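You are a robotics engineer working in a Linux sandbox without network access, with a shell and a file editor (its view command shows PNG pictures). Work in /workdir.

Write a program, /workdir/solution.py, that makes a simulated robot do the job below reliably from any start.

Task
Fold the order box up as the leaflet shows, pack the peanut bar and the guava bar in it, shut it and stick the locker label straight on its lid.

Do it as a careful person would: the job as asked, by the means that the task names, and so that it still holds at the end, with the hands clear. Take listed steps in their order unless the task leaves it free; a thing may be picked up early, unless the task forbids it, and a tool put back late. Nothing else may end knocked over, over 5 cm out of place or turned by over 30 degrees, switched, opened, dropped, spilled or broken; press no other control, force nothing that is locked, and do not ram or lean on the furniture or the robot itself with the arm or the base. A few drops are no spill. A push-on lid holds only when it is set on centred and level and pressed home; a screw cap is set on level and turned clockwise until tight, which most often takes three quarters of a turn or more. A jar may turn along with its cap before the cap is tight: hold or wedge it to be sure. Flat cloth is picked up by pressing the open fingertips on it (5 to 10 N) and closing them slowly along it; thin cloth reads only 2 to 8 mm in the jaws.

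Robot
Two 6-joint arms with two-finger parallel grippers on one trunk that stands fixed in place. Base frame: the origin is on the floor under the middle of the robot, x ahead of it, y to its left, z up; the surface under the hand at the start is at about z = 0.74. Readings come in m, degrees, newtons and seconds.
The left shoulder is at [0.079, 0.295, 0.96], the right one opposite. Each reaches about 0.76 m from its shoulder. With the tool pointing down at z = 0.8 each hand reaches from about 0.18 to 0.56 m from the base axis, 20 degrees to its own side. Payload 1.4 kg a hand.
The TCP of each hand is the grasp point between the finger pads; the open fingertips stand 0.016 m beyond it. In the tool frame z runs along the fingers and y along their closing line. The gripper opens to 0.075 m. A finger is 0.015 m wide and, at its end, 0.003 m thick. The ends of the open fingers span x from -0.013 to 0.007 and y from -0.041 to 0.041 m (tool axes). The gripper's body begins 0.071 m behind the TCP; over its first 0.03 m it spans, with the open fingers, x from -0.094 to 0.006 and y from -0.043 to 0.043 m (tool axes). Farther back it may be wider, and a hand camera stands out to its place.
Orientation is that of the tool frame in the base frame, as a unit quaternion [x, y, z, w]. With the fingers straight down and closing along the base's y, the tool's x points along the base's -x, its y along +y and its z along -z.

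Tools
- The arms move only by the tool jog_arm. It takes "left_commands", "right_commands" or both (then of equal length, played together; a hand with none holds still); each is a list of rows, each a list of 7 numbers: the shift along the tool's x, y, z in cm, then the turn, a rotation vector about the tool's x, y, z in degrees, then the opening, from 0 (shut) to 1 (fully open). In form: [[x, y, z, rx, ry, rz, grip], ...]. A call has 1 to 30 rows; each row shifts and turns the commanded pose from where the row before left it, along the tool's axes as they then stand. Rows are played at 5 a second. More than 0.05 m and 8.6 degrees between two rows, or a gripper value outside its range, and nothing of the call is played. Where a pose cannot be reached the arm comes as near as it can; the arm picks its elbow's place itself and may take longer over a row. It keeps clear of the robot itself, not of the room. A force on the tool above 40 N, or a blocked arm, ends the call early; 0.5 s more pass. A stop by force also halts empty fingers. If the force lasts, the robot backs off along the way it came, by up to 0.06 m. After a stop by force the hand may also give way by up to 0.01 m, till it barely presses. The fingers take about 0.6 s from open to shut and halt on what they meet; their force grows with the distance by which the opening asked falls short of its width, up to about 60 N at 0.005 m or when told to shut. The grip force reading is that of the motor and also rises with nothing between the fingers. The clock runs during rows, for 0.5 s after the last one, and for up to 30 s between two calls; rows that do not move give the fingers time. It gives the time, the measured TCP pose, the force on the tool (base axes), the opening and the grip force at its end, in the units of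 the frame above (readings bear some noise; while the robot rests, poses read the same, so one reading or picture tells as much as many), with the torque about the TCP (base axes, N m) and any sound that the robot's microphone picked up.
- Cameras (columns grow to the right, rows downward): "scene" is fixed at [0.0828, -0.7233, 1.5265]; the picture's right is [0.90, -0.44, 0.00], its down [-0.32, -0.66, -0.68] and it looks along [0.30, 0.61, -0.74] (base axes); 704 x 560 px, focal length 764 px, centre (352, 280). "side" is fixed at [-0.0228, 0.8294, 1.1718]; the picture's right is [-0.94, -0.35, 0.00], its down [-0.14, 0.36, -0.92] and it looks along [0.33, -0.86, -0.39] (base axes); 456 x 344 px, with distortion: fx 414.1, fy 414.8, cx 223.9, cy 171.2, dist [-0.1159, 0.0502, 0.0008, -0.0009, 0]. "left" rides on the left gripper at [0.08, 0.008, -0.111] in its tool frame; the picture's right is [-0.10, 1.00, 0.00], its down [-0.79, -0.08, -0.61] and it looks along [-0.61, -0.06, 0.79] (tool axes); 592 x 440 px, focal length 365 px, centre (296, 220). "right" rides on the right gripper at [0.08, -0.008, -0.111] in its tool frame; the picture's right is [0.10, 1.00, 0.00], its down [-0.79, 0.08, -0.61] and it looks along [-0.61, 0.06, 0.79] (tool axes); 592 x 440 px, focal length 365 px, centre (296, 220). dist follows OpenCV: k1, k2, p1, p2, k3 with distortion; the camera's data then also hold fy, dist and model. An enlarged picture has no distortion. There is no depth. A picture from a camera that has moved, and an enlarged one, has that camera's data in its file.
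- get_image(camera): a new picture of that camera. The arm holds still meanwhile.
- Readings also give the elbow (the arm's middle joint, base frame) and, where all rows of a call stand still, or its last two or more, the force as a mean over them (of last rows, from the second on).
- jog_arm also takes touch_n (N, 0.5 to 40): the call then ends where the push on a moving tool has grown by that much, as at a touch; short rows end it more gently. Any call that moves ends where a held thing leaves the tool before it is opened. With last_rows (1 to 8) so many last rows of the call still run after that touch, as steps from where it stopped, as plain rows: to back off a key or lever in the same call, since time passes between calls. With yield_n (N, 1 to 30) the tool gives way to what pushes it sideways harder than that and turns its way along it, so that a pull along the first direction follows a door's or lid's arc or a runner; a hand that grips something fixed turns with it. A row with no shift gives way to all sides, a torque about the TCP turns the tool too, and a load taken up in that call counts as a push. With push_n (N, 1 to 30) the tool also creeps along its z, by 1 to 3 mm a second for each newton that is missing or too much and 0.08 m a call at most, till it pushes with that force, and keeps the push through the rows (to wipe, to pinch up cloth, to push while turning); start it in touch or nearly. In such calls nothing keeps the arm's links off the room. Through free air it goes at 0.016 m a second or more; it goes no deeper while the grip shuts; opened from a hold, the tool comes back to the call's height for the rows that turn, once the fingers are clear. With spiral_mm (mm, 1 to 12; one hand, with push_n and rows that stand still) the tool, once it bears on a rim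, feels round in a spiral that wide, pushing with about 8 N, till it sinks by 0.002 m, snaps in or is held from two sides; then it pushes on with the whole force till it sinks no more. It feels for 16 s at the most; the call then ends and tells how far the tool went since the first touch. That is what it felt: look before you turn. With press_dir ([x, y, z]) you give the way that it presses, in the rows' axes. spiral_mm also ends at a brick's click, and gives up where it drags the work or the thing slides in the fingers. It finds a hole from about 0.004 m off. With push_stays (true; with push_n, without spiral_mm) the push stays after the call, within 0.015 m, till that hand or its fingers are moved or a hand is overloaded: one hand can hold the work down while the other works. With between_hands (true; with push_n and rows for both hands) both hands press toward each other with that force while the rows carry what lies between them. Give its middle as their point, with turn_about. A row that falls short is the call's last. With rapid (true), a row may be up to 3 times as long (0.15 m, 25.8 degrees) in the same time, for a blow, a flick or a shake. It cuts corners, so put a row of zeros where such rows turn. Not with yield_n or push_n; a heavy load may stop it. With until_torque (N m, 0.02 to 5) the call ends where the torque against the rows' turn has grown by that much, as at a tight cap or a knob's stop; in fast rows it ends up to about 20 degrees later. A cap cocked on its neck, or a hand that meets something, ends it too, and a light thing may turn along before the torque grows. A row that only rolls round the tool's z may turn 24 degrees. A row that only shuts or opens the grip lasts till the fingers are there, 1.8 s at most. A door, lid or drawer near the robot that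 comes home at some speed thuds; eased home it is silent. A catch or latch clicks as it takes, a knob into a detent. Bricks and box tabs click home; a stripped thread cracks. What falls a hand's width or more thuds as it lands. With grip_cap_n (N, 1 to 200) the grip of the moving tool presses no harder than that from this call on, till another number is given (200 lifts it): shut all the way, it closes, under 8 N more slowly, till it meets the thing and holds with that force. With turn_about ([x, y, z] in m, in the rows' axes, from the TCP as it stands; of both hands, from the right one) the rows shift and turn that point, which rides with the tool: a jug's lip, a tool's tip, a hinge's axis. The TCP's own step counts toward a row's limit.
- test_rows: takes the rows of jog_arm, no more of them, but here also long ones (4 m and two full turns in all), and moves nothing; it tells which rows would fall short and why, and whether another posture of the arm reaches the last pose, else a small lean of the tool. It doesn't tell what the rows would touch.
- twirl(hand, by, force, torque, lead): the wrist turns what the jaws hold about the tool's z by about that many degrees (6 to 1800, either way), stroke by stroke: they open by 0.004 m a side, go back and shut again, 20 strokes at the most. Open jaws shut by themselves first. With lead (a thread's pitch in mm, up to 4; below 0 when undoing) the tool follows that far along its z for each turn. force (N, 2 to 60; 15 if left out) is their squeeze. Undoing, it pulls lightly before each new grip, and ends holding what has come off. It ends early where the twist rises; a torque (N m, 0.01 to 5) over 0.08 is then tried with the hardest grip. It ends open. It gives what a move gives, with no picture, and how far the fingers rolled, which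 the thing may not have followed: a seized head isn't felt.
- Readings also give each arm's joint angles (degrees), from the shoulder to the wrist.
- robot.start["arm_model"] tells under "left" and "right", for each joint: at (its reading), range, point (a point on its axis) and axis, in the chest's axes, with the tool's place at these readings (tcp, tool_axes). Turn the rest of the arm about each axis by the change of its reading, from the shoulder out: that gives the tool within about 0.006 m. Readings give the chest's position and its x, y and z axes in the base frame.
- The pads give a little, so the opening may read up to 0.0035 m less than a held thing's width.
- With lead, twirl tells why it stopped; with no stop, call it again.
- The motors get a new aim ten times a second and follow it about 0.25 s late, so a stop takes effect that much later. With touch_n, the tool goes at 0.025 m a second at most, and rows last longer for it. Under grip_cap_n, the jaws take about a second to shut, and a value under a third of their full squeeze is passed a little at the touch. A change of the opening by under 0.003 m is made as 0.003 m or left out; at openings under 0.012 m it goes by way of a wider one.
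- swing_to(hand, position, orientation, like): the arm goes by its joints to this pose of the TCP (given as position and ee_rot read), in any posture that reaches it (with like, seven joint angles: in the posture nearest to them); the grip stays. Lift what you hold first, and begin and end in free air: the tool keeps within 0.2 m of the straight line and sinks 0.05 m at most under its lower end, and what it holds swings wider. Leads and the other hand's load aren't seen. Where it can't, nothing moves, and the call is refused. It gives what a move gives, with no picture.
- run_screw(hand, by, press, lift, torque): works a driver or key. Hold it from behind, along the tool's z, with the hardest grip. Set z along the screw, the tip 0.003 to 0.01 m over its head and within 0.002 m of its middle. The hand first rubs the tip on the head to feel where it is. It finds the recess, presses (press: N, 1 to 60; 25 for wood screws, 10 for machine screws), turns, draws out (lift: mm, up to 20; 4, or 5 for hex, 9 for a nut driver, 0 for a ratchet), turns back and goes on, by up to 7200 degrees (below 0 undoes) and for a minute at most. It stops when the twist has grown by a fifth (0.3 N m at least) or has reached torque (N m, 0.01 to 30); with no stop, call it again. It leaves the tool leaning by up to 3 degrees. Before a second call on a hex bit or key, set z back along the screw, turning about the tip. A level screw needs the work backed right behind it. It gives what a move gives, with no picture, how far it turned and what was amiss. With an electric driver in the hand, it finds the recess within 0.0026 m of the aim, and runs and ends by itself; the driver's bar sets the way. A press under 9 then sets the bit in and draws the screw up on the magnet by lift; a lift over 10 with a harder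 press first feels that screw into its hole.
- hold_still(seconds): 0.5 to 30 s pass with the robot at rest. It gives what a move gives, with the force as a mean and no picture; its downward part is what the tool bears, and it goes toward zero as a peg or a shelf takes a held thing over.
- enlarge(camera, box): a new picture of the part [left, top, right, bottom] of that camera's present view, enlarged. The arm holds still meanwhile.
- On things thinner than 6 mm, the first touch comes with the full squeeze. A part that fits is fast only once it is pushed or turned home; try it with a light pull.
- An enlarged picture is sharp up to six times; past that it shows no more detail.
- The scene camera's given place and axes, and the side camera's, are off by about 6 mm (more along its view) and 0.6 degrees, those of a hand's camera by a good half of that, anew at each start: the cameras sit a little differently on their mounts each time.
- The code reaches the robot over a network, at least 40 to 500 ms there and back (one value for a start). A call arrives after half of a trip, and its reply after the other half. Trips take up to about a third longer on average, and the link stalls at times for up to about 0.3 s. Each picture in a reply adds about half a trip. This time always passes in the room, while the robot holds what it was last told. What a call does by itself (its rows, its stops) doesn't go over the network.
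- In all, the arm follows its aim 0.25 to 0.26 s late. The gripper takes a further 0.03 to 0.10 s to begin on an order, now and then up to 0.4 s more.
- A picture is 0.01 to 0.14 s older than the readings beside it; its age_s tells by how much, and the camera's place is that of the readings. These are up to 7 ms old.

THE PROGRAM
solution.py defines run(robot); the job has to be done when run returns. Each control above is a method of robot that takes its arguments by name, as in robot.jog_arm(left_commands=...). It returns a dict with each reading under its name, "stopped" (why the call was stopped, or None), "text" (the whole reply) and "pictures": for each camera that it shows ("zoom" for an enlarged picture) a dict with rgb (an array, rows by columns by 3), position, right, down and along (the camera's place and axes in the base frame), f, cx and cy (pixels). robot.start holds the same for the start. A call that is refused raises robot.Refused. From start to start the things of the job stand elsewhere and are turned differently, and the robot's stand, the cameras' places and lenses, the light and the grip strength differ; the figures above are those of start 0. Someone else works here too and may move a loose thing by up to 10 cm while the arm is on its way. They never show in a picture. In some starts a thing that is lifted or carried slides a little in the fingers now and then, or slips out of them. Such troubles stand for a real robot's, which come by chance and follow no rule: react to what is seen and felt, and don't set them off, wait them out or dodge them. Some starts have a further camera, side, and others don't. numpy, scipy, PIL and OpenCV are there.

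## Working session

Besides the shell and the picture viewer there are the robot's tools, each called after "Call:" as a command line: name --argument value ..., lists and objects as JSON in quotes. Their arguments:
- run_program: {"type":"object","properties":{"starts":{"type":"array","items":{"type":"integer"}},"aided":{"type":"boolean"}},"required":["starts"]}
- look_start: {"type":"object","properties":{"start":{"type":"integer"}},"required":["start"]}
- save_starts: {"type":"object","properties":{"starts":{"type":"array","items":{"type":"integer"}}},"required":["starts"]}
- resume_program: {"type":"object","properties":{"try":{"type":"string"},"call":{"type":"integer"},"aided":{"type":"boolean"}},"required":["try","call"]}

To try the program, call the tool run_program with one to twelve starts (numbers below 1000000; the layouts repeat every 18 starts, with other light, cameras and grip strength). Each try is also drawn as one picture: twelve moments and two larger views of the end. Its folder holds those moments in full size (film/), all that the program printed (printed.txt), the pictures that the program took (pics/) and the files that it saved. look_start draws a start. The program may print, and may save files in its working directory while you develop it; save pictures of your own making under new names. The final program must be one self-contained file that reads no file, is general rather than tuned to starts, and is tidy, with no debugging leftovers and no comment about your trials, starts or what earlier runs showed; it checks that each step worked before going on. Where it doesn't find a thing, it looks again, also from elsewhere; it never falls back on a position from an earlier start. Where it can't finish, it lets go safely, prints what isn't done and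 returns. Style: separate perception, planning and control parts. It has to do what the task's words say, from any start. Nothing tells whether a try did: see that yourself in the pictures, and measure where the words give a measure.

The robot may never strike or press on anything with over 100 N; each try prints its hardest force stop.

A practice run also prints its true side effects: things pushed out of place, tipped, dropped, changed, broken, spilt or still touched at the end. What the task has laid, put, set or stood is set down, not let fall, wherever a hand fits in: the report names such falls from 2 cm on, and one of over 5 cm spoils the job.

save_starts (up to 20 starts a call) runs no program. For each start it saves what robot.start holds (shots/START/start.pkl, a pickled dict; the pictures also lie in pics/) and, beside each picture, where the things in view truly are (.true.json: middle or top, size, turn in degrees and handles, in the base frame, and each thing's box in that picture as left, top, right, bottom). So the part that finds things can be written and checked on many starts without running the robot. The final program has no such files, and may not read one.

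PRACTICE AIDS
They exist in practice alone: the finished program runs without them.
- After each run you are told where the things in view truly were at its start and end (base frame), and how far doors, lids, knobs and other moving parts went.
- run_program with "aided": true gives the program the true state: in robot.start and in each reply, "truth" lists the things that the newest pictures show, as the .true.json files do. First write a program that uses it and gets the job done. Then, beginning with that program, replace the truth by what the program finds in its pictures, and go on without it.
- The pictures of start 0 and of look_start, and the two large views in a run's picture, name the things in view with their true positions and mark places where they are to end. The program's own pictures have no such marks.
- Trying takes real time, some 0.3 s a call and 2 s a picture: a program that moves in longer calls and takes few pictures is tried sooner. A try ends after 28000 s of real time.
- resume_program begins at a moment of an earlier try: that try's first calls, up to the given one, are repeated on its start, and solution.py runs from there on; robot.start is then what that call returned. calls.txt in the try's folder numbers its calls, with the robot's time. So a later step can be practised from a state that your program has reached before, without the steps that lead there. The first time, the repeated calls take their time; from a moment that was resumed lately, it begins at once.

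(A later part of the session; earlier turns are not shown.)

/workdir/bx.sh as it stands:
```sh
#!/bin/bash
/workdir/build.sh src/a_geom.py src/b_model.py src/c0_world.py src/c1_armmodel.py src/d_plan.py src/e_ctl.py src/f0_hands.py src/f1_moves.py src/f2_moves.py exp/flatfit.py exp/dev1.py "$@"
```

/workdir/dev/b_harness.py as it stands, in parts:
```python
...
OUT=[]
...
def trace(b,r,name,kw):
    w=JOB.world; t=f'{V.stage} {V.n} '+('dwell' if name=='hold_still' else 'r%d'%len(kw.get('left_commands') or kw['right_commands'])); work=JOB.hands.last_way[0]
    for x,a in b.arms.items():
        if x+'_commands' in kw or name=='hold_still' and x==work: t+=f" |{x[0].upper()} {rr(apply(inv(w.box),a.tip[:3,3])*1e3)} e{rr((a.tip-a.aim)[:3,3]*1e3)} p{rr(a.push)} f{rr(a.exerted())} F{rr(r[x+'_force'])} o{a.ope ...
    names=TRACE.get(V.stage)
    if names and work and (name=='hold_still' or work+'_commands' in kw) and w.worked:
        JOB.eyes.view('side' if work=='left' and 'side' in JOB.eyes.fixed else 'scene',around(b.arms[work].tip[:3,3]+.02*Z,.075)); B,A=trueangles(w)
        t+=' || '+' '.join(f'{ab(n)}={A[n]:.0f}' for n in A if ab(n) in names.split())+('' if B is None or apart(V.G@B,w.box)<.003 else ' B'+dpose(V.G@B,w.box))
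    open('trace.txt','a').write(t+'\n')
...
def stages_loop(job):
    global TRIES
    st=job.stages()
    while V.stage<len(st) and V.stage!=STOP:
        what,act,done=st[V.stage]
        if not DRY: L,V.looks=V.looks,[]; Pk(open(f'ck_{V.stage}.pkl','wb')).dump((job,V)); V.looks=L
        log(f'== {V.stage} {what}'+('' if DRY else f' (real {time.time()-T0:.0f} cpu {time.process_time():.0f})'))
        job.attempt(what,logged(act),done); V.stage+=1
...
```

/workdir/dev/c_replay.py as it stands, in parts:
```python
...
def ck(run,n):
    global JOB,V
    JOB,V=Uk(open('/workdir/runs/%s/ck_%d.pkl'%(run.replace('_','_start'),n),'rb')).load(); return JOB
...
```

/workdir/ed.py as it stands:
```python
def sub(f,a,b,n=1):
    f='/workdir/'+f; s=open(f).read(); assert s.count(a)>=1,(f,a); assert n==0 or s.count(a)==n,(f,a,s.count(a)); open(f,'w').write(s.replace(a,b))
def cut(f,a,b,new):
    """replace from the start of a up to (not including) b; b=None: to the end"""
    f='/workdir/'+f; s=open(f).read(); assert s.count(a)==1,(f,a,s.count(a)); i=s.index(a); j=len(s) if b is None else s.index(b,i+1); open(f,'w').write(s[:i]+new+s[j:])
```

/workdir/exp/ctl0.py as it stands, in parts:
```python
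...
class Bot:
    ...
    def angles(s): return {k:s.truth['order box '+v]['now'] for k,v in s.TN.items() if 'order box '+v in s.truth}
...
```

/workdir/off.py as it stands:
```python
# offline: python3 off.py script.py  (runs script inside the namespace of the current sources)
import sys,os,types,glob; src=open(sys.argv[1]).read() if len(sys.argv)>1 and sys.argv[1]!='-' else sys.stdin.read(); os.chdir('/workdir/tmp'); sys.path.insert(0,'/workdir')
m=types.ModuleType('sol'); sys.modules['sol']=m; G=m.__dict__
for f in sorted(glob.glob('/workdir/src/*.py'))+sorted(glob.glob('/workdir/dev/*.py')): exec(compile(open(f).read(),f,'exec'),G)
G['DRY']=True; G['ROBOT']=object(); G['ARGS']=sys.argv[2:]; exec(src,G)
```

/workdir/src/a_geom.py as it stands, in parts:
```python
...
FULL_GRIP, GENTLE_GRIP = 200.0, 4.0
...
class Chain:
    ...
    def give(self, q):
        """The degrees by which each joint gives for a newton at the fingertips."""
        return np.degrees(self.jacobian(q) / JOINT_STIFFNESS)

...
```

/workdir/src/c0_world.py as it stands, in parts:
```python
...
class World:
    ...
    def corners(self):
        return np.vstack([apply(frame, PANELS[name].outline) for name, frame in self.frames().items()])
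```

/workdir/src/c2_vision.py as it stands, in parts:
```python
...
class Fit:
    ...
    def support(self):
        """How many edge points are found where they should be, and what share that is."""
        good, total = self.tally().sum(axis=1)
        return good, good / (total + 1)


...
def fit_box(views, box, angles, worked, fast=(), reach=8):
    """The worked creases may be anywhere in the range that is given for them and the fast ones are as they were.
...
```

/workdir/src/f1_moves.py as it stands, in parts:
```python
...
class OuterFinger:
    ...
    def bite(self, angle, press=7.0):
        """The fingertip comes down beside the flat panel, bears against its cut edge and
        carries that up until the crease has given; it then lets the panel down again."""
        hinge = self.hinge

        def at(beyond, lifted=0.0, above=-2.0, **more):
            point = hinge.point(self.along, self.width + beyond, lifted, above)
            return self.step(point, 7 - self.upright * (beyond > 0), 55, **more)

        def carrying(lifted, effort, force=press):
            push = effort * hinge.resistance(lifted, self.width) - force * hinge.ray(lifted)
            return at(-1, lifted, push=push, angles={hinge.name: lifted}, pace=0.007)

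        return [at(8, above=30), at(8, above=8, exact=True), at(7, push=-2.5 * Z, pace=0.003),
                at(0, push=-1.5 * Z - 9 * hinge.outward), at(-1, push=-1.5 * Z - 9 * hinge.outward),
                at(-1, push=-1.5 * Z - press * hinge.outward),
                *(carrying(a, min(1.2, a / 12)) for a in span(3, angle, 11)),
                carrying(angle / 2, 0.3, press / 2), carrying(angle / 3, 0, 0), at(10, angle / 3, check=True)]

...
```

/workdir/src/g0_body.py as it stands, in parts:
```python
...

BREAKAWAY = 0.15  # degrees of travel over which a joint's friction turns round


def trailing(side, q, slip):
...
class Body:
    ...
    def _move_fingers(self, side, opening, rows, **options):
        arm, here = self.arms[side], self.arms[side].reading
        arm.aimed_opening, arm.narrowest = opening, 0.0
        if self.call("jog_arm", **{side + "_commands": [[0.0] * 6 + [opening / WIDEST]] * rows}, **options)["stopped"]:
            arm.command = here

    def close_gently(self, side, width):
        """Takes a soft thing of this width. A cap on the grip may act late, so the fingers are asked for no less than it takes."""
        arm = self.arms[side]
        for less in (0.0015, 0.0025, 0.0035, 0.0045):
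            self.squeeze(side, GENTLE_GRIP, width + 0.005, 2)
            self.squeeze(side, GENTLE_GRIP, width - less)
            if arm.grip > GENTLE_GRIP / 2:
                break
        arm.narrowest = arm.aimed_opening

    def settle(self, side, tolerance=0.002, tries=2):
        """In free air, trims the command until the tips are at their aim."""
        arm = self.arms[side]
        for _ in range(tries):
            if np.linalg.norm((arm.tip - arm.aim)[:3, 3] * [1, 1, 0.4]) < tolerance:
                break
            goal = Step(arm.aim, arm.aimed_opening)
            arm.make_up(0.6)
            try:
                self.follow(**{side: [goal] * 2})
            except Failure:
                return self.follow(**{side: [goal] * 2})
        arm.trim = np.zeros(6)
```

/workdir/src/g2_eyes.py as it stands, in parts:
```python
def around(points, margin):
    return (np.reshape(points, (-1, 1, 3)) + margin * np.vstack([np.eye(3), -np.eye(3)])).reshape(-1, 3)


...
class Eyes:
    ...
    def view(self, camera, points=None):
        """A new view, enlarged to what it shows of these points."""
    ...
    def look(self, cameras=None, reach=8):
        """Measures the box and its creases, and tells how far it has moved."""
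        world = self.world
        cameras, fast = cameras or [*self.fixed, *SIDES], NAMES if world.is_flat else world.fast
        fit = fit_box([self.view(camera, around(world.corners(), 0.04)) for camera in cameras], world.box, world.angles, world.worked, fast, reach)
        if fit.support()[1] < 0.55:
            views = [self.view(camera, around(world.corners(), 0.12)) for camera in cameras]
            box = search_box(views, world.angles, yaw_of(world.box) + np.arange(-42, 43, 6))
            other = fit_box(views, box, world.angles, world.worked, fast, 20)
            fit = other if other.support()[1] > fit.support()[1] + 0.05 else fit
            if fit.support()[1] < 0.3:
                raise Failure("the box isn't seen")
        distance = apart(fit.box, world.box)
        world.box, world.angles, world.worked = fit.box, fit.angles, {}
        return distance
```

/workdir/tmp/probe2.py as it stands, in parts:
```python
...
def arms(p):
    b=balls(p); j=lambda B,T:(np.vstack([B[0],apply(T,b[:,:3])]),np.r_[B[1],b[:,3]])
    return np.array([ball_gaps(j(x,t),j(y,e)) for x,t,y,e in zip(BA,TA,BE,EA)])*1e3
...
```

```bash
cd /workdir && sed -n '/== 1 /,$p' runs/107_start116/log.txt | cut -c1-150 | tail -22; grep "^1 " runs/107_start116/trace.txt | tail -14 | cut -c1-170; echo; grep "^1 " runs/107_start106/trace.txt | tail -14 | head -6| cut -c1-170
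```

```text
99 195s    spot scene guava bar 441,335,-30.6 E0.2,1.2,-0.6 z1
99 195s  # bar_shifts L ((0, 0), 0.4399999999999999, 0.3400000000000001) c0.6 
101 201s    spot left guava bar 443,335,-30.4 E1.9,1.1,-0.5 z-5
113 226s    spot scene guava bar 436,339,0.1 E0.4,0.9,0.0 z1
116 226s  # slide_blank L ((35, 185), 0, (0, 0)) c0.6 
116 226s  #  beside R ((35, -185), 40, (0, 0)) c0.7 
124 246s    look 0.94 box 305,33,-18.3
124 246s  # slide_blank L ((-35, 185), 0, (0, 0)) c0.5 
124 246s  #  beside R ((35, -185), -40, (0, 0)) c0.7 
131 260s    look 0.99 box 313,32,-20.5
131 260s  # slide_blank L ((-35, 185), 0, (0, 0)) c0.5 
131 260s  #  beside R ((35, -185), 40, (0, 0)) c0.7 
138 274s    look 0.98 box 318,31,-22.0
138 274s  # first_folds L (70, 1, 8) c3.6 shelf:14@3 | hold R (100, 75, 1.5) c0.7 
152 308s   FAIL the finger slipped off the front edge ['break_creases']
162 326s  # slide_blank L ((-35, 185), 0, (0, 0)) c0.5 
162 326s  #  beside R ((35, -185), -40, (0, 0)) c0.7 
169 358s    look 0.97 box 332,6,-24.0
169 358s  # first_folds L (50, 1, 8) c1.7  | hold R (100, 40, 1.5) c0.4 
184 391s   FAIL the finger slipped off the front edge ['break_creases']
184 391s EXC Failure('the finger slipped off the front edge') [('attempt', 2524), ('break_creases', 2645), ('expect', 2475)]
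184 391s end real 538 cpu 70 pics 89
1 143 r11 |R 98,72,-2 e-3,-2,-6 p0,0,-18 f0,-0,-17 F-5,-3,20 o0
1 147 r4 |L -97,70,10 e-1,1,2 p0,0,0 f0,0,-2 F2,-0,3 o57 |R 97,73,-2 e-3,-2,-6 p0,0,-18 f0,-0,-17 F-4,-2,20 o0
1 148 r26 |L -22,56,90 e43,-32,19 p6,-3,-2 f1,-0,-3 F-1,-1,-5 o54 |R 94,74,-2 e-6,1,-6 p-3,1,-18 f-2,0,-17 F-1,-1,19 o0
1 149 r18 |L -92,69,35 e2,-2,2 p0,0,0 f-0,0,-1 F-5,3,1 o54 |R 97,73,-2 e-3,-1,-6 p0,0,-18 f1,-0,-17 F-0,-0,18 o0
1 153 r1 |L -94,70,37 e-1,1,1 p0,0,0 f0,0,-1 F3,-1,-2 o54 |R 96,73,-2 e-3,-1,-6 p0,0,-18 f1,-0,-17 F-0,-1,20 o0
1 154 r4 |L -92,70,37 e0,0,2 p0,0,0 f0,0,-1 F2,-2,-3 o69
1 155 r1 |L -92,70,37 e0,0,2 p0,0,0 f0,0,-1 F1,-1,-3 o69
1 156 r8 |L -93,69,99 e-1,-0,3 p0,0,0 f0,0,-2 F0,2,-4 o69 |R 96,73,-2 e-3,-1,-6 p0,0,-18 f1,-0,-17 F-1,-1,19 o0
1 157 r9 |R 99,78,51 e1,2,8 p0,0,0 f0,1,-2 F4,2,-4 o0
1 174 r11 |R 99,37,0 e-2,-2,-5 p0,0,-18 f0,-0,-17 F2,-2,20 o0
1 178 r4 |L -98,51,9 e-2,2,1 p0,0,0 f0,-0,-1 F1,-0,3 o54 |R 99,38,0 e-2,-2,-5 p0,0,-18 f0,-0,-17 F-1,-1,20 o0
1 179 r2 |L -97,50,8 e-1,0,0 p0,0,0 f0,0,-1 F-2,3,3 o54
1 180 r26 |L -23,39,90 e42,-31,20 p6,-3,-2 f0,-0,-2 F-2,-0,-4 o54 |R 98,38,0 e-3,-1,-5 p-3,1,-18 f-3,1,-17 F-3,-5,22 o0
1 181 r18 |L -92,49,36 e2,-2,3 p0,0,0 f-0,0,-1 F-4,3,1 o54 |R 99,38,0 e-2,-2,-5 p0,0,-18 f0,-0,-17 F-2,-2,20 o0

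1 97 r7 |L 314,198,55 e3,-1,2 p0,0,0 f-0,0,-1 F0,-0,-3 o75
1 138 r11 |R 102,36,-3 e1,-4,-7 p0,0,-18 f-0,-0,-17 F2,-1,20 o0
1 143 r4 |L -98,69,6 e-3,0,-1 p0,0,0 f0,-0,0 F1,-0,4 o55 |R 102,36,-3 e1,-4,-7 p0,0,-18 f-0,-0,-17 F3,-1,21 o0
1 144 r2 |L -97,69,6 e-1,-1,-2 p0,0,0 f-0,-0,1 F2,-4,0 o55
1 145 r26 |L -72,67,68 e0,-3,-2 p6,-3,-2 f6,-2,-0 F-8,2,-3 o56 |R 100,36,-3 e-1,-4,-6 p-3,1,-18 f-3,1,-17 F1,-3,22 o0
1 146 r18 |L -90,68,33 e3,-4,-0 p0,0,0 f-1,0,1 F-4,4,1 o55 |R 102,36,-3 e0,-4,-6 p0,0,-18 f-0,-0,-17 F-0,-1,20 o0
```

```bash
cd /workdir && sed -n 12,72p src/c0_world.py; grep -n "def fit_box" -A42 src/c2_vision.py; sed -n '/== 2 /,$p' runs/107_start120/log.txt | cut -c1-150; grep -B3 "== 2 " runs/107_start120/log.txt | cut -c1-150
```

```text
class Failure(Exception):
    """A step that didn't work or can't be made."""


class FellShort(Failure):
    """A move that the robot cut short to keep clear of itself."""


@dataclass
class Block:
    frame: np.ndarray
    half: np.ndarray
    berth: float = 0.025  # the room that an arm should leave to it
    weight: float = 4.0

    def gaps(self, balls):
        local = np.abs(apply(inv(self.frame).astype(np.float32), balls[0])) - np.float32(self.half)
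        x, y, z = np.moveaxis(local, -1, 0)
        outside = np.sqrt(np.maximum(x, 0) ** 2 + np.maximum(y, 0) ** 2 + np.maximum(z, 0) ** 2)
        return outside + np.minimum(np.maximum(np.maximum(x, y), z), 0) - balls[1]


class World:
    """What is known of the work place."""

    crease_strength = 0.9  # N m for each metre of crease

    def __init__(self):
        self.box = None
        self.angles = dict.fromkeys(PANELS, 0.0)
        self.worked = {}  # the creases that have been bent since they were last seen, with the range of that
        self.fast = set()  # and those that can't move any more
        self.bars = {}  # the poses of those that aren't packed
        self.carried = None
        self.label = None  # its pose on the feeder, with x toward the feeder
        self.leaflet = None
        self.table_edge = None

    def blocks(self):
        """The things that stand in an arm's way, apart from the box."""
        blocks = {name: Block(bar, BAR / 2, 0.012, 2.0) for name, bar in self.bars.items() if name != self.carried}
        if self.label is not None:
            blocks["feeder"] = Block(self.label @ pose(p=(0.048, 0, -FEEDER[2] / 2)), FEEDER / 2)
        if self.leaflet is not None:
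            blocks["leaflet"] = Block(self.leaflet @ pose(rot(Y, LEAFLET_LEAN)) @ pose(p=(0.05, 0, 0.15)), np.array([0.05, 0.215, 0.16]))
        return blocks

    def bend(self, angles):
        for name, angle in angles.items():
            passed = [angle, self.angles[name], *self.worked.get(name, ())]
            self.angles[name], self.worked[name] = angle, (min(passed), max(passed))

    @property
    def is_flat(self):
        return not self.worked and not any(self.angles.values())

    def frames(self, **moved):
        return panel_frames({**self.angles, **moved}, self.box)

    def corners(self):
        return np.vstack([apply(frame, PANELS[name].outline) for name, frame in self.frames().items()])
231:def fit_box(views, box, angles, worked, fast=(), reach=8):
232-    """The worked creases may be anywhere in the range that is given for them and the fast ones are as they were.
233-    So are the others, about, unless what they carry isn't seen there."""
234-    fit = Fit(views, box, angles)
235-    doubts = {name: 8.0 if name in worked else 3.0 if abs(angles[name]) > 5 else 0.5 for name in NAMES if name not in fast}
236-    fit.refine((reach, (reach + 5) / 2, 5), reach, doubts)
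237-    for _ in range(3):
238-        (good, total), is_settled = fit.tally() @ CARRIES.T, True
239-        for i, name in enumerate(NAMES):
240-            is_missed = good[i] < 0.62 * total[i] - 6
241-            if name in doubts and not name.endswith(("top", "inner")) and (name in worked or is_missed and name != "bottom"):
242-                if fit.choose(guesses(name, *worked.get(name, ())), angles, 0.06 if name in worked else 0.2):
243-                    doubts[name], is_settled = 8.0, False
244-                    good, total = fit.refine((5, 3), 3, doubts).tally() @ CARRIES.T
245-        if is_settled:
246-            break
247-    return fit.refine((4, 3, 2), 3, doubts)
104 226s == 2 front wall (real 372 cpu 20)
104 226s  # front_wall_folds L (-60, (-12, 25), 40) c0.5  | hold R (25, -50, 1.5, 90) c0.0 
116 251s    look 0.96 front=138 lfe=-6 rfe=-6
120 255s    look 0.97 front=140 lfe=-12 rfe=-12
124 259s    look 0.97 front=144 lfe=-21 rfe=-21
128 262s    look 0.96 front=147 lfe=-28 rfe=-28
140 292s    look 0.51 TILT25 bottom=25(!0) front=87(!133) back=0? lfe=-13 lt=-0(!14) rfe=-13(!-30) ro=0(!5) rt=-0(!14)
146 292s    look 0.52 TILT25 bottom=25(!0) front=87(!135) lt=-0(!12) rfe=-13(!-30) rt=-0(!18)
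146 292s  # front_wall_folds L (-120, (-12, 25), 40) c0.0  | hold R (25, -100, 1.5, 90) c0.0 
149 326s    look 0.61 TILT25 bottom=25(!0) front=87(!137) lt=13? rfe=-13(!-31) rt=-0(!19)
153 335s    look 0.96 bottom=0 back=24 lt=-0 rfe=-13(!-30)
158 342s    look 0.98 rfe=-13(!-3)
162 347s    look 0.97 rfe=-13(!0)
166 351s    look 0.97 rfe=-13(!-7)
183 390s    look 0.96 front=70
186 390s  # front_wall_folds L (60, (-12, 25), 40) c0.1  | hold R (25, -50, 1.5, 90) c0.0 
198 419s    look 0.96 front=143 lfe=-20 rfe=-20(!-1)
202 424s    look 0.96 front=147 lfe=-28 rfe=-28(!-18)
214 455s    look 0.51 TILT25 bottom=25(!0) front=88(!132) back=0? lfe=-14(!-7) lt=-0(!14) rfe=-14(!-24) ro=0(!7) rt=-0(!14)
214 455s EXC Failure("it didn't hold") [('attempt', 2525), ('expect', 2475)]
214 455s end real 752 cpu 66 pics 124
93 204s    WAY right 6.8 rest feeder:5@1 ARM:10@1
98 212s    look 0.92 box 460,66,-5.7 E2.1,-2.3,0.3 TILT37 bottom=37 front=47 back=-2
104 226s    look 0.92 box 386,42,0.1 bottom=0 front=44 back=25?
104 226s == 2 front wall (real 372 cpu 20)
```

```bash
cd /workdir && python3 - <<'E'
from ed import *
sub('src/g2_eyes.py','''        fit = fit_box([self.view(camera, around(world.corners(), 0.04)) for camera in cameras], world.box, world.angles, world.worked, fast, reach)
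        if fit.support()[1] < 0.55:
''','''        views = [self.view(camera, around(world.corners(), 0.04)) for camera in cameras]
        fit = fit_box(views, world.box, world.angles, world.worked, fast, reach)
        if fit.support()[1] < 0.85 and 5 < world.angles["bottom"] + world.angles["back"] < 60:
            rocked = {**world.angles, "bottom": world.angles["back"], "back": world.angles["bottom"]}
            fit = better(fit, fit_box(views, world.box, rocked, world.worked, fast, reach))
        if fit.support()[1] < 0.55:
''')
sub('src/g2_eyes.py','''            other = fit_box(views, box, world.angles, world.worked, fast, 20)
            fit = other if other.support()[1] > fit.support()[1] + 0.05 else fit
''','''            fit = better(fit, fit_box(views, box, world.angles, world.worked, fast, 20))
''')
open('src/c2_vision.py','a').write('''

def better(fit, other):
    """The first fit, unless the pictures clearly speak for the other."""
    return other if other.support()[1] > fit.support()[1] + 0.05 else fit
''')
cut('src/g0_body.py','    def close_gently','    def settle','''    def close_gently(self, side, width):
        """Takes a light carton of this width by asking for just so much less as the pads give."""
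        arm = self.arms[side]
        for less in (PADS_GIVE, PADS_GIVE + 0.0038):
            self._move_fingers(side, width + 0.006, 1, grip_cap_n=FULL_GRIP)
            self._move_fingers(side, width - less, 2)
            if arm.grip > 1.0:
                break
        arm.narrowest = arm.aimed_opening

''')
sub('src/g0_body.py','''turns round
''','''turns round
PADS_GIVE = 0.0024  # under a grip of about 5 N
''')
sub('src/f1_moves.py','7 - self.upright * (beyond > 0)','7 - self.upright * (beyond > 5)')
sub('src/f1_moves.py','''        return [at(8, above=30), at(8, above=8, exact=True), at(7, push=-2.5 * Z, pace=0.003),
''','''        tilting = [at(6, push=-8 * Z), *[at(5, push=-8 * Z - 3 * hinge.outward)] * 2, at(0, push=-5 * Z - 9 * hinge.outward)]
        return [at(8, above=30), at(8, above=8, exact=True), at(7, push=-2.5 * Z, pace=0.003), *(tilting if self.upright else ()),
''')
E
sed -n 128,160p src/a_geom.py; grep -n "def close_gently" -B14 -A14 src/g0_body.py; cat src/d_plan.py | sed -n 1,200p
```

```text
LINKS = np.array([[0, 0, 0], [0.02, 0, 0], [0, 0, 0.264], [0.245, 0, 0.06], [0.074, 0, 0], [0, 0, 0]], float)
JOINT_AXES = np.array([Z, Y, Y, Y, Z, X])
FLANGE_TO_TIP = pose(np.array([-Z, Y, X]).T, (0.1823, 0.0, -0.044))
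TCP_TO_TIP = pose(p=(0.0, 0.0, 0.016))
TIP_TO_TCP = inv(TCP_TO_TIP)
WIDEST = 0.075
FULL_GRIP, GENTLE_GRIP = 200.0, 4.0
LINK_MASSES = [(1, 1.47, (0, 0, 0.13)), (2, 0.98, (0.12, 0, 0.054)), (3, 0.47, (0.054, 0, 0.04)),
               (4, 0.4, (0, 0, 0)), (5, 0.7, (0.075, 0, 0))]
JOINT_STIFFNESS = np.array([80.0, 80.0, 80.0, 10.0, 10.0, 10.0])  # N m a radian
JOINT_LOW = np.array([-140.0, -84.0, -84.0, -84.0, -84.0, -114.0])
JOINT_HIGH = np.array([140.0, 114.0, 81.0, 84.0, 84.0, 114.0])


def joints_from_reading(side, reading):
    s = SIGN[side]
    a = reading
    return np.array([-s * a[0], a[1], a[3] - 90, a[4], s * (a[5] - 90), -s * a[6]])


def joints_to_reading(side, q):
    s = SIGN[side]
    return [float(a) for a in (-s * q[0], q[1], 0, q[2] + 90, q[3], 90 + s * q[4], -s * q[5])]


def joint_margin(q):
    """Degrees left to the nearest joint's end; negative where the joints can't be set so."""
    return np.nan_to_num(np.minimum(q - JOINT_LOW, JOINT_HIGH - q).min(axis=-1), nan=-90.0)


class Chain:
    """An arm's links, from its base to the point between its fingertips."""

173-
174-    def squeeze(self, side, force, opening, rows=4):
175-        """Takes the fingers to this opening, with no more than this force from now on. What they hold is let go first."""
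176-        if opening > self.arms[side].aimed_opening:
177-            self._move_fingers(side, opening, rows)
178-            rows = 1
179-        self._move_fingers(side, opening, rows, grip_cap_n=force)
180-
181-    def _move_fingers(self, side, opening, rows, **options):
182-        arm, here = self.arms[side], self.arms[side].reading
183-        arm.aimed_opening, arm.narrowest = opening, 0.0
184-        if self.call("jog_arm", **{side + "_commands": [[0.0] * 6 + [opening / WIDEST]] * rows}, **options)["stopped"]:
185-            arm.command = here
186-
187:    def close_gently(self, side, width):
188-        """Takes a light carton of this width by asking for just so much less as the pads give."""
189-        arm = self.arms[side]
190-        for less in (PADS_GIVE, PADS_GIVE + 0.0038):
191-            self._move_fingers(side, width + 0.006, 1, grip_cap_n=FULL_GRIP)
192-            self._move_fingers(side, width - less, 2)
193-            if arm.grip > 1.0:
194-                break
195-        arm.narrowest = arm.aimed_opening
196-
197-    def settle(self, side, tolerance=0.002, tries=2):
198-        """In free air, trims the command until the tips are at their aim."""
199-        arm = self.arms[side]
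200-        for _ in range(tries):
201-            if np.linalg.norm((arm.tip - arm.aim)[:3, 3] * [1, 1, 0.4]) < tolerance:
# ==============================================================================================
# PLANNING: the room that arms and things take up, and the choice among ways to make a move
# ==============================================================================================

def chain_of_balls(a, b, count):
    return np.linspace(a, b, count) / 1000


FINGER_BALLS = np.vstack([chain_of_balls((3, 1.5, 12, 3), (0, 3, -10, 6), 3),
                          chain_of_balls((-3, 1.5, 12, 3), (-17, 3, -11, 6), 3),
                          chain_of_balls((-2, 5, -22, 8), (-7, 12, -52, 13), 3),
                          chain_of_balls((-22, 5, -23, 8), (-42, 10, -52, 13), 3),
                          chain_of_balls((-25, 12, -54, 13), (-58, 12, -60, 13), 2),
                          chain_of_balls((2, 19, -69, 10), (-87, 19, -66, 13), 2)])
HAND_BALLS = np.vstack([chain_of_balls((x, -30, -77, 17), (x, 30, -77, 17), 3) for x in (-80, -44, -9)]
                       + [chain_of_balls((-44, 0, -105, 32), (-44, 0, -180, 32), 4),
                          chain_of_balls((-80, 0, -100, 15), (-80, 0, -100, 15), 1),
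                          chain_of_balls((0, 0, -122, 9), (65, 0, -122, 9), 5)])
CAMERA_BALL = np.array([0.088, 0.009, -0.122, 0.019])
LINK_BALLS = {3: np.vstack([chain_of_balls((74, 0, 58, 34), (74, 0, 76, 34), 2),
                            chain_of_balls((7, 0, 0, 50), (52, 0, 70, 32), 3)]),
              2: chain_of_balls((58, 0, 59, 36), (247, 0, 64, 46), 6),
              1: chain_of_balls((0, 0, 140, 45), (-10, 0, 305, 80), 4)}
FINGERS = 2 * len(FINGER_BALLS)  # the first balls of an arm cover its fingers,
FINGER_ENDS = 12  # and the first of those the fingers' ends
HAND = FINGERS + len(HAND_BALLS) + 1


def arm_balls(chain, q, opening):
    """The middles and radii of balls that cover an arm, for any number of postures."""
    frames = chain.frames(q)
    mirror = np.tile([[1, 1, 1, 1], [1, -1, 1, 1]], (len(FINGER_BALLS), 1))
    hand = np.vstack([np.repeat(FINGER_BALLS, 2, axis=0) * mirror, HAND_BALLS, CAMERA_BALL * [1, SIGN[chain.side], 1, 1]])
    spread = np.zeros((HAND, 3))
    spread[:FINGERS, 1] = mirror[:, 1] / 2
    middles = [apply(frames[-1] @ TIP_TO_TCP, hand[:, :3] + np.asarray(opening)[..., None, None] * spread)]
    middles += [apply(frames[link], balls[:, :3]) for link, balls in LINK_BALLS.items()]
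    radii = np.concatenate([hand[:, 3]] + [balls[:, 3] for balls in LINK_BALLS.values()])
    return np.concatenate(middles, axis=-2).astype(np.float32), radii.astype(np.float32)


def ball_gaps(a, b):
    """For each posture in a, the least room between its balls and any of those in b."""
    here, there = a[0].reshape(-1, 3), b[0].reshape(-1, 3)
    squares = (here ** 2).sum(1)[:, None] + (there ** 2).sum(1) - 2 * here @ there.T
    room = (np.sqrt(np.abs(squares)) - np.resize(b[1], len(there))).min(axis=1)
    return (room.reshape(a[0].shape[:-1]) - a[1]).min(axis=-1)


SHELF = Block(pose(p=(SHELF_FRONT - 0.12, 0.0, SHELF_TOP - 0.1)), np.array([0.12, 0.49, 0.1]), 0.03, 6.0)
SHOULDERS = {side: Block(pose(p=ARM_BASE[side] + [0.01, 0, -0.01]), np.array([0.05, 0.05, 0.06]), 0.03, 6.0)
             for side in SIDES}
ARM_BERTH = 0.035
TOO_CRAMPED = 20.0  # the cost from which on a move isn't made
STAND_ROOM, ARM_ROOM = 0.012, 0.006  # nearer to its stand or to the other arm than this, the robot cuts a move short


def panel_block(name, frame):
    outline = PANELS[name].outline
    low, high = outline.min(axis=0), outline.max(axis=0)
    if name.endswith("wing"):
        low = low + [0.015, 0, 0]
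    weight = {"ear": 0.7, "tuck": 1.0, "wing": 4.0}.get(name.split()[-1], 1.5)
    return Block(frame @ pose(p=(low + high) / 2), (high - low) / 2 + [0, 0, CARD / 2], 0.012, weight)


def crowding(room, berth):
    return np.maximum(0, 1 - room / berth) ** 2


@dataclass
class Step:
    """A waypoint of the fingertips."""
    tip: np.ndarray
    opening: float = 0.0
    push: np.ndarray = field(default_factory=lambda: np.zeros(3))  # the force that they exert there
    angles: dict = field(default_factory=dict)  # the creases that have moved by then
    pace: float = 0.008  # the way covered in one row
    exact: bool = False  # whether the arm is trimmed onto this step before it goes on
    dwell: float = 0.0  # the seconds for which it then waits, so that a crease sets
    tracked: bool = False  # whether what the load takes from this step is made up in the next
    squeeze: float = 0.0  # if given, the fingers take their opening at rest, and from then on grip no harder than this
    check: bool = False  # whether the move goes on from here only once the outcome has been checked
    box: np.ndarray = None  # where the box is by then, if it is taken along


@dataclass
class Move:
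    side: str
    steps: list
    cost: float = 0.0
    note: object = None
    pinches: list = None  # the panels between the fingers of a hand that holds the box


def moved(steps, by):
    return [replace(step, tip=by @ step.tip, push=by[:3, :3] @ step.push) for step in steps]


def columns(steps):
    """The tip poses, openings and pushes of these steps."""
    return [np.array([getattr(step, part) for step in steps]) for part in ("tip", "opening", "push")]


class Planner:
    def __init__(self, world, arms):
        self.world, self.arms = world, arms
        self.random = np.random.default_rng(0)
        self.setbacks = []  # the side and note of each move that has failed at the present stage

    def obstacles(self, step):
        world = self.world
        blocks = dict(world.blocks(), shelf=SHELF)
        if world.box is not None:
            frames = panel_frames({**world.angles, **step.angles}, world.box if step.box is None else step.box)
            blocks.update({name: panel_block(name, frame) for name, frame in frames.items()})
        return blocks

    def gaps(self, balls, step, touched):
        """The room that each posture leaves to each obstacle at a step. Fingers may meet the touched ones,
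        and their ends may come close to whatever lies flat."""
        gaps = {"table": (balls[0][..., FINGER_ENDS:, 2] - balls[1][FINGER_ENDS:]).min(axis=-1) - TABLE}
        blocks = {"table": Block(np.eye(4), np.zeros(3), 0.012)}
        for name, block in self.obstacles(step).items():
            flat = block.frame[2, 3] + np.abs(block.frame[2, :3]) @ block.half < TABLE + 0.006
            if not flat:
                blocks[name] = block
                gaps[name] = block.gaps(balls)[..., FINGER_ENDS if touched is None else FINGERS * (name in touched):].min(axis=-1)
        return gaps, blocks

    def as_read(self, side, q, pushes=None):
        """The joint angles that the robot reads in true postures, or that it is asked for to push there."""
        lead = 0.0 if pushes is None else np.einsum("...i,...ij", pushes, AS_BUILT[side].give(q))
        return q - self.arms[side].model.offsets + lead

    def own_room(self, side, q, openings, pushes=None):
        """The room between each posture and the robot's stand, as the robot itself reckons it."""
        balls = arm_balls(AS_BUILT[side], self.as_read(side, q, pushes), openings)
        return np.minimum(SHELF.gaps(balls).min(axis=-1), SHOULDERS[side].gaps(balls)[..., :HAND].min(axis=-1))

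    def costs(self, side, tips, openings, pushes, steps, touched):
        """How cramped each row of tip poses is, apart from the other arm; and its joint angles."""
        chain = self.arms[side].chain
        q = chain.inverse(tips)
        margin = np.minimum(joint_margin(self.as_read(side, q)), joint_margin(self.as_read(side, q, pushes)) + 3).min(axis=1)
        leaps = np.nan_to_num(np.abs(np.diff(q, axis=1)))[:, [not step.check for step in steps[:q.shape[1] - 1]]]
        steady = leaps.max(axis=(1, 2), initial=0) < 120
        able = np.flatnonzero((margin > 0) & steady)
        costs = np.full(len(tips), np.inf)
        if len(able):
            openings = np.broadcast_to(openings, q.shape[:2])[able]
            middles, radii = arm_balls(chain, q[able], openings)
            worst = {}
            for i, step in enumerate(steps):
                gaps, blocks = self.gaps((middles[:, min(i, middles.shape[1] - 1)], radii), step, touched)
                for name, block in blocks.items():
                    worst[name] = np.maximum(worst.get(name, 0), block.weight * crowding(gaps[name], block.berth))
            own = self.own_room(side, q[able], openings, pushes[able]).min(axis=1)
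            total = sum(worst.values()) + 1.5 * crowding(margin[able], 12.0) + 6 * crowding(own, 0.025)
            costs[able] = np.where(own > STAND_ROOM, total, np.inf)
        return costs, q

    def ranked(self, moves, touched):
        """The moves that can be made, cheapest first, each with its joint angles."""
        found = []
        for side in SIDES:
            own = [move for move in moves if move.side == side]
            if own:
                tips, openings, pushes = map(np.array, zip(*(columns(move.steps) for move in own)))
                costs, q = self.costs(side, tips, openings, pushes, own[0].steps, touched)
                costs += [self.setbacks.count((side, move.note)) for move in own]
                found += [(replace(m, cost=m.cost + c), j) for m, c, j in zip(own, costs, q) if np.isfinite(c)]
        if not found:
            raise Failure("no arm reaches there")
        return sorted(found, key=lambda entry: entry[0].cost)

    def between_arms(self, side, q, openings, other_q, other_openings, pushes=None, other_pushes=None, berth=ARM_BERTH):
        """The cost of each posture of one arm beside all the given postures of the other."""
        other = OTHER[side]
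        true = ball_gaps(arm_balls(self.arms[side].chain, q, openings),
                         arm_balls(self.arms[other].chain, other_q, other_openings))
        read = ball_gaps(arm_balls(AS_BUILT[side], self.as_read(side, q), openings),
                         arm_balls(AS_BUILT[other], self.as_read(other, other_q), other_openings))
        if pushes is not None:
            read = np.minimum(read, ball_gaps(arm_balls(AS_BUILT[side], self.as_read(side, q, pushes), openings),
                                              arm_balls(AS_BUILT[other], self.as_read(other, other_q, other_pushes), other_openings)))
        return 6 * crowding(np.minimum(true, read), berth) + 20 * (read < ARM_ROOM)

    def best(self, moves, touched, limit=TOO_CRAMPED):
        move = self.ranked(moves, touched)[0][0]
        if move.cost > limit:
            raise Failure("there is no room for the hand")
        return move

    def least_cost(self, moves, touched):
        try:
            return self.ranked(moves, touched)[0][0].cost
        except Failure:
            return np.inf
```

```bash
cd /workdir && grep -no "squeeze=[A-Za-z_0-9.]*" src/*.py | cut -d: -f3 | sort | uniq -c; python3 - <<'E'
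from ed import *
sub('src/f1_moves.py','''        return [at(8, above=30), at(8, above=8, exact=True), at(7, push=-2.5 * Z, pace=0.003), *(tilting if self.upright else ()),
''','''        landed = at(7, push=-2.5 * Z, pace=0.003)
        return [at(8, above=30), at(8, above=8, exact=True), landed, *(tilting if self.upright else [landed] * len(tilting)),
''')
sub('src/g0_body.py','arm.grip > 1.0','arm.grip > 0.7')
sub('src/a_geom.py','200.0, 4.0','200.0, 5.0')
sub('dev/b_harness.py','''o{a.opening*1e3:.0f}"
    names''','''o{a.opening*1e3:.0f}/{a.grip:.0f}"
    names''')
E
cat dev/a_util.py | cut -c1-220; python3 off.py <<'E'
for st,extra in ((3,{'front':87.}),(2,{})):
    job=ck('107_120',2); w=job.world; w.angles.update(bottom=25.,back=0.,**extra); V.stage=st; STOP=4; OUT.clear(); expect=lambda c,o:None
    try: stages_loop(job)
    except Failure as e: print('EXC',e)
    print('\n'.join(OUT))
E
```

```text
      2 squeeze=25.0
      7 squeeze=FULL_GRIP
      1 squeeze=GENTLE_GRIP
      1 squeeze=force
      1 squeeze=squeeze
import pickle, time, os, sys, traceback, glob, json
np.set_printoptions(precision=3,suppress=True,linewidth=200)
DRY=False
TN={'front':'front wall','back':'back wall','lid':'lid','tuck':'tuck flap'}
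for _k in SIDES: TN.update({_k+' front ear':_k+' front ear',_k+' back ear':_k+' back ear',_k+' wing':_k+' lid wing',_k+' outer':_k+' outer wall',_k+' top':_k+' wall top',_k+' inner':_k+' inner wall'})
ab=lambda k:''.join(w[0] for w in k.split()) if ' ' in k else k
rr=lambda v,n=0:','.join(f'{x:.{n}f}' for x in np.ravel(v))
yawof=lambda B:np.degrees(np.arctan2(B[1,0],B[0,0]))
FLAT0=dict.fromkeys(PANELS,0.)
def start_truth(S):
    o={}
    for f in glob.glob(f'/workdir/shots/{S%18}/pics/*.true.json'):
        T=json.load(open(f)); o.update({t['name']:t for t in (T if isinstance(T,list) else T['things'])})
    return o
def overlay(view,frames=None,seen=None,col=(0,255,0),im=None):
    if im is None: im=np.ascontiguousarray(np.clip(view.image*200,0,255).astype(np.uint8)[...,::-1])
    for n,q in PANELS.items() if frames else ():
        P=apply(frames[n],q.outline)
        if apply(inv(view.place),P)[:,2].min()>0.01: cv2.polylines(im,[np.round(view.project(P)*8).astype(np.int32)],True,col,1,cv2.LINE_AA,3)
    if seen is not None:
        for uv,f,c in zip(view.project(seen.points+seen.across*(seen.offset*seen.found*MM)[:,None]),seen.found,seen.covered): cv2.circle(im,tuple(np.round(np.clip(uv,-99,999)*8).astype(int).tolist()),10,(0,255,0) if f el
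    return im
def montage(ims,tags=None,n=None,W=None):
    n=n or (min(3,len(ims)) if len(ims)!=4 else 2); W=W or min(700,1400//n); H=W*3//4; o=np.zeros((H*-(-len(ims)//n),W*n,3),np.uint8)
    for i,im in enumerate(ims):
        f=min(W/im.shape[1],H/im.shape[0]); im=cv2.resize(im,None,fx=f,fy=f,interpolation=cv2.INTER_AREA)[:H,:W].copy()
        if tags: cv2.putText(im,str(tags[i]),(4,16),0,.5,(0,255,255),1)
        o[i//n*H:i//n*H+im.shape[0],i%n*W:i%n*W+im.shape[1]]=im
    cv2.imwrite('/workdir/tmp/m.png',o)
DBG=[]
EXC the box can't be held there
== 3 back wall
   BOXTO 372,35,0.0
 # box_returns L (1, 20, 38) c0.3  margin8
  why 35 right (90, 30) step 2 18,79,-16,-32,41,-48 own 2 64
  why 35 right (90, 42) step 2 20,79,-7,-51,33,-47 own 2 63
  FAIL the box can't be held there ['raise_wall', 'prepare', 'best_with_hold']
  why 35 right (90, 30) step 2 18,79,-16,-32,41,-48 own 2 64
  why 35 right (90, 42) step 2 20,79,-7,-51,33,-47 own 2 63
  FAIL the box can't be held there ['raise_wall', 'prepare', 'best_with_hold']
  why 35 right (90, 30) step 2 18,79,-16,-32,41,-48 own 2 64
  why 35 right (90, 42) step 2 20,79,-7,-51,33,-47 own 2 63
  FAIL the box can't be held there ['raise_wall', 'prepare', 'best_with_hold']
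  why 35 right (90, 30) step 2 18,79,-16,-32,41,-48 own 2 64
  why 35 right (90, 42) step 2 20,79,-7,-51,33,-47 own 2 63
  FAIL the box can't be held there ['raise_wall', 'prepare', 'best_with_hold']
== 2 front wall
 # front_wall_folds R (0, (-12, -25), -40) c0.2  | hold L (25, 50, 1.5, 90) c0.0 
 # front_wall_folds R (60, (-12, -25), -40) c0.2  | hold same
== 3 back wall
   BOXTO 392,35,12.0
 # box_returns L (1, 0, 38) c0.0 
 # back_wall_folds L (30, 15) c4.3 lw:5@3 | hold R (10, -185, 1.5, 0) c0.3 
```

```bash
cd /workdir && sed -n 201,240p src/d_plan.py; grep -n "def box_places" -A40 src/f3_places.py; grep -n "def back_wall_folds" -A32 src/f1_moves.py; grep -n "def box_returns" -A20 src/*.py | cut -d- -f3-
```

```text
    def best_beside(self, moves, touched, other, berth=ARM_BERTH):
        """The best move that keeps clear of the other hand's."""
        tips, spans, forces = columns(other.steps)
        other_q, best = self.arms[other.side].chain.inverse(tips), None
        for move, q in self.ranked(moves, touched)[:150]:
            if best and move.cost >= best.cost:
                break
            _, openings, pushes = columns(move.steps)
            cost = move.cost + self.between_arms(move.side, q, openings, other_q, spans, pushes, forces, berth).max()
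            if best is None or cost < best.cost:
                best = replace(move, cost=cost)
        return best

    def best_with_hold(self, moves, touched, holds):
        """The best move together with a way for the other hand to hold the box down meanwhile."""
        ranked, least, best = self.ranked(moves, touched), TOO_CRAMPED, None
        for side in sorted(SIDES, key=lambda side: side != ranked[0][0].side):
            own = [entry for entry in ranked if entry[0].side == side and entry[0].cost < least][:25]
            options = [hold for hold in holds if hold.side != side]
            if not own or not options:
                continue
            states = options[0].steps[-1:] + [step for step in own[0][0].steps if step.angles and step.box is None]
            tips, spans, pushes = columns([hold.steps[-1] for hold in options])
            costs, q = self.costs(OTHER[side], tips[:, None], spans[:, None], pushes[:, None], states, options[0].pinches)
            costs += [hold.cost for hold in options]
            for move, joints in own:
                twist = np.max([np.abs(np.cross(step.tip[:3, 3] - tips[:, :3, 3], step.push)[:, 2]) for step in move.steps], 0)
                totals, (_, openings, forces) = move.cost + costs + (twist / (0.35 + 3 * spans)) ** 4, columns(move.steps)
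                for batch in np.array_split(np.argsort(totals)[:150], 15):
                    batch = batch[totals[batch] < least]
                    if not len(batch):
                        break
                    total = totals[batch] + self.between_arms(OTHER[side], q[batch, 0], spans[batch], joints, openings, pushes[0], forces)
                    if total.min() < least:
                        least, best = total.min(), (replace(move, cost=total.min()), options[batch[total.argmin()]])
        if best is None:
            raise Failure("the box can't be held there")
        return best

    def way(self, side, goal, opening, load=None):
88:def box_places(world):
89-    """Poses round the work place in which the box stands clear of all else."""
90-    work, rim = work_place(world), apply(inv(world.box), world.corners())
91-    boxes = [slid(work, way) for way in product((-20, 0, 20), (-30, 0, 30), (-12, 0, 12)) if any(way)]
92-    room = np.min([rim_gaps(block, boxes, rim) for block in world.blocks().values()], axis=0)
93-    return [work] + [box for box, free in zip(boxes, room) if free > 0.015 and box[0, 3] > world.table_edge + 0.075]
94-
95-
96-def cost_at(planner, box, moves, touched):
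97-    """How hard the best of these moves would be with the box in another pose, and how far that is from its work place."""
98-    world, by = copy(planner.world), box @ inv(planner.world.box)
99-    world.box, (distance, angle) = box, gap(box, work_place(world))
100-    moves = [replace(move, steps=moved(move.steps, by)) for move in moves]
101-    return Planner(world, planner.arms).least_cost(moves, touched) + (distance / 0.04) ** 2 + (angle / 15) ** 2
102-
103-
104-def needed_room(world, course):
105-    """Points of the table that the box passes on its course and that the fingers need round it afterward."""
106-    work = work_place(world)
107-    boxes = course + [blend(course[-1], work, s) for s in (0.5, 1.0)]
108-    margins = grid(np.linspace(-0.07, 0.09, 6), np.linspace(-0.26, 0.26, 15), 0.0).reshape(-1, 3)
109-    return np.vstack([apply(np.array(boxes), RIM).reshape(-1, 3), apply(work, margins)])
110-
111-
112-def bar_room(bar, points):
113-    return Block(bar, BAR / 2).gaps((points, 0.0)).min()
114-
115-
116-def bar_rests(world, name, points):
117-    """Free places for a bar on its own side of the box, clear of these points; each comes with its cost, the cheapest first."""
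118-    bar, others = world.bars[name], [block for other, block in world.blocks().items() if other != name]
119-    outline, goals = grid(np.linspace(-0.06, 0.05, 6), np.linspace(-0.04, 0.04, 4), 0.0).reshape(-1, 3), []
120-    farthest = max(0.52, *(abs(place[1, 3]) for place in world.bars.values()))
121-    for x, y in product(np.arange(max(0.32, world.table_edge + 0.07), 0.63, 0.03), np.arange(0.24, farthest, 0.025)):
122-        goal = lying(x, np.sign(bar[1, 3]) * y, 0, BAR[2] / 2)
123-        room = min([bar_room(goal, points)] + [rim_gaps(block, [goal], outline)[0] - block.berth for block in others])
124-        if room > 0.012:
125-            goals.append((crowding(room, 0.04) + 4 * gap(goal, bar)[0] + 3 * np.hypot(x - 0.44, y - 0.33), goal))
126-    return sorted(goals, key=lambda entry: entry[0])
216:def back_wall_folds(world, goal):
217-    """Ways to swing the back wall over by the lid, which is still stiff on it: shut fingers come from
218-    the side and get behind the tuck flap. Once the ears have landed, they slide down onto the wall itself."""
219-    hinge, moves, course = Hinge(world, "back"), [], there_and_back(world.angles["back"], goal, end=82)
220-    states = [{"back": angle, "lid": world.angles["lid"] + 7 * effort} for angle, effort, _ in course]
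221-    frames = [world.frames(**state)["tuck"] for state in states]
222-    for side, heading, ahead in product(SIDES, range(-150, 180, 30), (0, 15, 30, 42)):
223-        steps, cost = [], 0.0
224-        for (angle, effort, is_goal), state, frame in zip(course, states, frames):
225-            lean = (-ahead * (1 - angle / 180), SIGN[side] * np.interp(angle, [30, 90, 140], [60, 50, 40]))
226-            tip = pose(world.box[:3, :3] @ hand(heading, lean), apply(frame, [0.245, SIGN[side] * 0.042, 0]))
227-            step = Step(against(frame, "tuck", tip, -frame[:3, 2])[0], 0.0, effort * hinge.resistance(angle, 188), state, 0.015)
228-            down = [step] + [replace(step, tip=standing(tip[:3, :3], hinge.point(-SIGN[side] * radius / 4, radius, angle - 2, -6)),
229-                                     push=hinge.resistance(angle, radius), angles={**state, "lid": world.angles["lid"] + radius / 25})
230-                             for radius in (150, 100, 48) if angle >= EARS_LANDED]
231-            steps += down[:-1] + [replace(down[-1], check=is_goal)] + down[-2::-1]
232-            cost = max(cost, (gap(tip, step.tip)[0] / 0.03) ** 2)
233-        first, last = (shifted(steps[i].tip, -0.015 * frames[i][:3, 2]) for i in (0, -1))
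234-        aside = 0.055 * SIGN[side] * world.box[:3, 1]
235-        steps = ([Step(shifted(first, aside + 0.02 * Z)), Step(shifted(first, 0.8 * aside)), Step(first)] + steps
236-                 + [Step(tip, angles={"back": UPRIGHT}, pace=0.015) for tip in (last, shifted(last, aside))])
237-        moves.append(Move(side, steps, cost, (heading, ahead)))
238-    return moves
239-
240-
241-def wall_press(world, name, step, force, lead=0.0):
242-    """From a step at which the fingers bear on a wall, that at which they press it on from where it now is."""
243-    hinge, angle = Hinge(world, name), world.angles[name] + lead
244-    point = apply(turn_about(hinge.pivot, hinge.axis, angle - step.angles[name]), step.tip[:3, 3])
245-    ears = {"%s %s ear" % (side, name): min(0.0, 2.2 * (EARS_LANDED + 2 - angle)) for side in SIDES}
246-    return Step(pose(step.tip[:3, :3], point), 0.0, force * hinge.ray(angle + 102), {name: angle, **ears})
247-
248-
src/f3_places.py:74:def box_returns(world, goal):
    """Ways to pinch the front wall, once that is up, and to take the box to the goal."""
    hinge, angle, moves = Hinge(world, "front"), world.angles["front"], []
    for side, flip, slant, along in product(SIDES, (1, -1), (-20, 0, 20, 40), (38, -38)):
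        tip = pose(astride(hinge, angle, flip, SIGN[side] * slant), hinge.point(along, 38, angle))
        boxes = [blend(world.box, goal, share) for share in span(0, 1, 0.3)]
        steps = [Step(drawn_back(tip, 0.05), 0.034), Step(tip, 0.034, exact=True), Step(tip, squeeze=25.0)]
        steps += [Step(box @ inv(world.box) @ tip, box=box) for box in boxes]
        last = steps[-1]
        steps += [replace(last, exact=True), replace(last, opening=0.034, squeeze=FULL_GRIP), Step(drawn_back(last.tip, 0.05), 0.034, box=goal)]
        moves.append(Move(side, steps, (slant / 50) ** 2, (flip, slant, along)))
    return moves


def box_places(world):
    """Poses round the work place in which the box stands clear of all else."""
    work, rim = work_place(world), apply(inv(world.box), world.corners())
    boxes = [slid(work, way) for way in product((-20, 0, 20), (-30, 0, 30), (-12, 0, 12)) if any(way)]
    room = np.min([rim_gaps(block, boxes, rim) for block in world.blocks().values()], axis=0)
    return [work] + [box for box, free in zip(boxes, room) if free > 0.015 and box[0, 3] > world.table_edge + 0.075]
```

```bash
cd /workdir && for s in 106 110; do grep -B8 -A7 "can't be held" runs/107_start$s/log.txt | cut -c1-140; echo; done
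```

```text
429 649s  # side_lifts L (-1, 0) c1.1  | hold R (0, -93.0, 1.5, 90) c0.2 
453 688s    look 0.94 lo=24
453 688s  # front_wall_folds L (-90, (-12, 25), 40) c0.2  | hold R (0, -93.0, 1.5, 90) c0.2 
471 712s    look 0.94 front=87?
471 712s  # back_wall_folds R (90, 0) c14.3 ARM:14@5 | hold L (25, -93.0, 1.5, 90) c0.5 OWN:13@0
491 743s    look 0.93 back=89?
491 743s   why 46 left (-1, 12, 0, 34) step 2 8,28,35,19,-33,2 own 19 59
491 743s   why 42 left (-1, 12, -10, 34) step 2 8,26,37,19,-33,3 own 19 50
491 743s   FAIL the box can't be held there ['roll_side', 'make', 'prepare', 'best_with_hold']
495 743s    BOXTO 384,40,0.0
495 743s  # box_returns L (1, 0, 38) c0.0 
510 763s    look 0.94 box 385,40,0.3 front=86?
510 763s  # front_wall_folds L (-120, (-12, 25), 40) c0.4  | hold R (0, -93.0, 1.5, 90) c0.3 
528 786s    look 0.94 front=88?
528 786s  # side_rolls L (-1, 24, -10, 45) c2.7 ARM:17@12 | hold R (0, -93.0, 1.5, 90) c0.3 
544 819s   >> stopped in row 14 (left hand): the held thing left the tool; the commanded pose is now the measured one

453 674s  # front_wall_folds L (-90, (-12, 25), 40) c0.2  | hold R (0, -93.0, 1.5, 90) c0.2 
471 699s    look 0.96 front=85?
471 699s  # front_wall_folds L (-120, (-12, 25), 40) c0.2  | hold R (0, -93.0, 1.5, 90) c0.2 
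489 724s    look 0.96 front=87?
489 724s  # back_wall_folds L (0, 0) c2.2  | hold R (12, -93.0, 1.5, 90) c0.5 
509 753s    look 0.92 back=88?
509 753s   why 38 left (-1, 0, 0, 34) step 22 -23,28,16,46,0,-35 own 1 49
509 753s   why 38 left (-1, 0, 0, 45) step 22 -23,28,16,46,0,-35 own 1 46
509 753s   FAIL the box can't be held there ['roll_side', 'make', 'prepare', 'best_with_hold']
513 753s    BOXTO 384,60,0.0
513 753s  # box_returns L (1, 0, 38) c0.0 
531 776s    look 0.94 box 381,59,0.1 back=85?
531 776s  # front_wall_folds L (-120, (-12, 25), 40) c0.4  | hold R (0, -93.0, 1.5, 90) c0.3 
538 787s    regain left -5,3,-3 
551 802s  # back_wall_folds R (-30, 0) c2.4  | hold L (12, -93.0, 1.5, 90) c0.5 OWN:13@0
569 833s    look 0.92 back=88?
```

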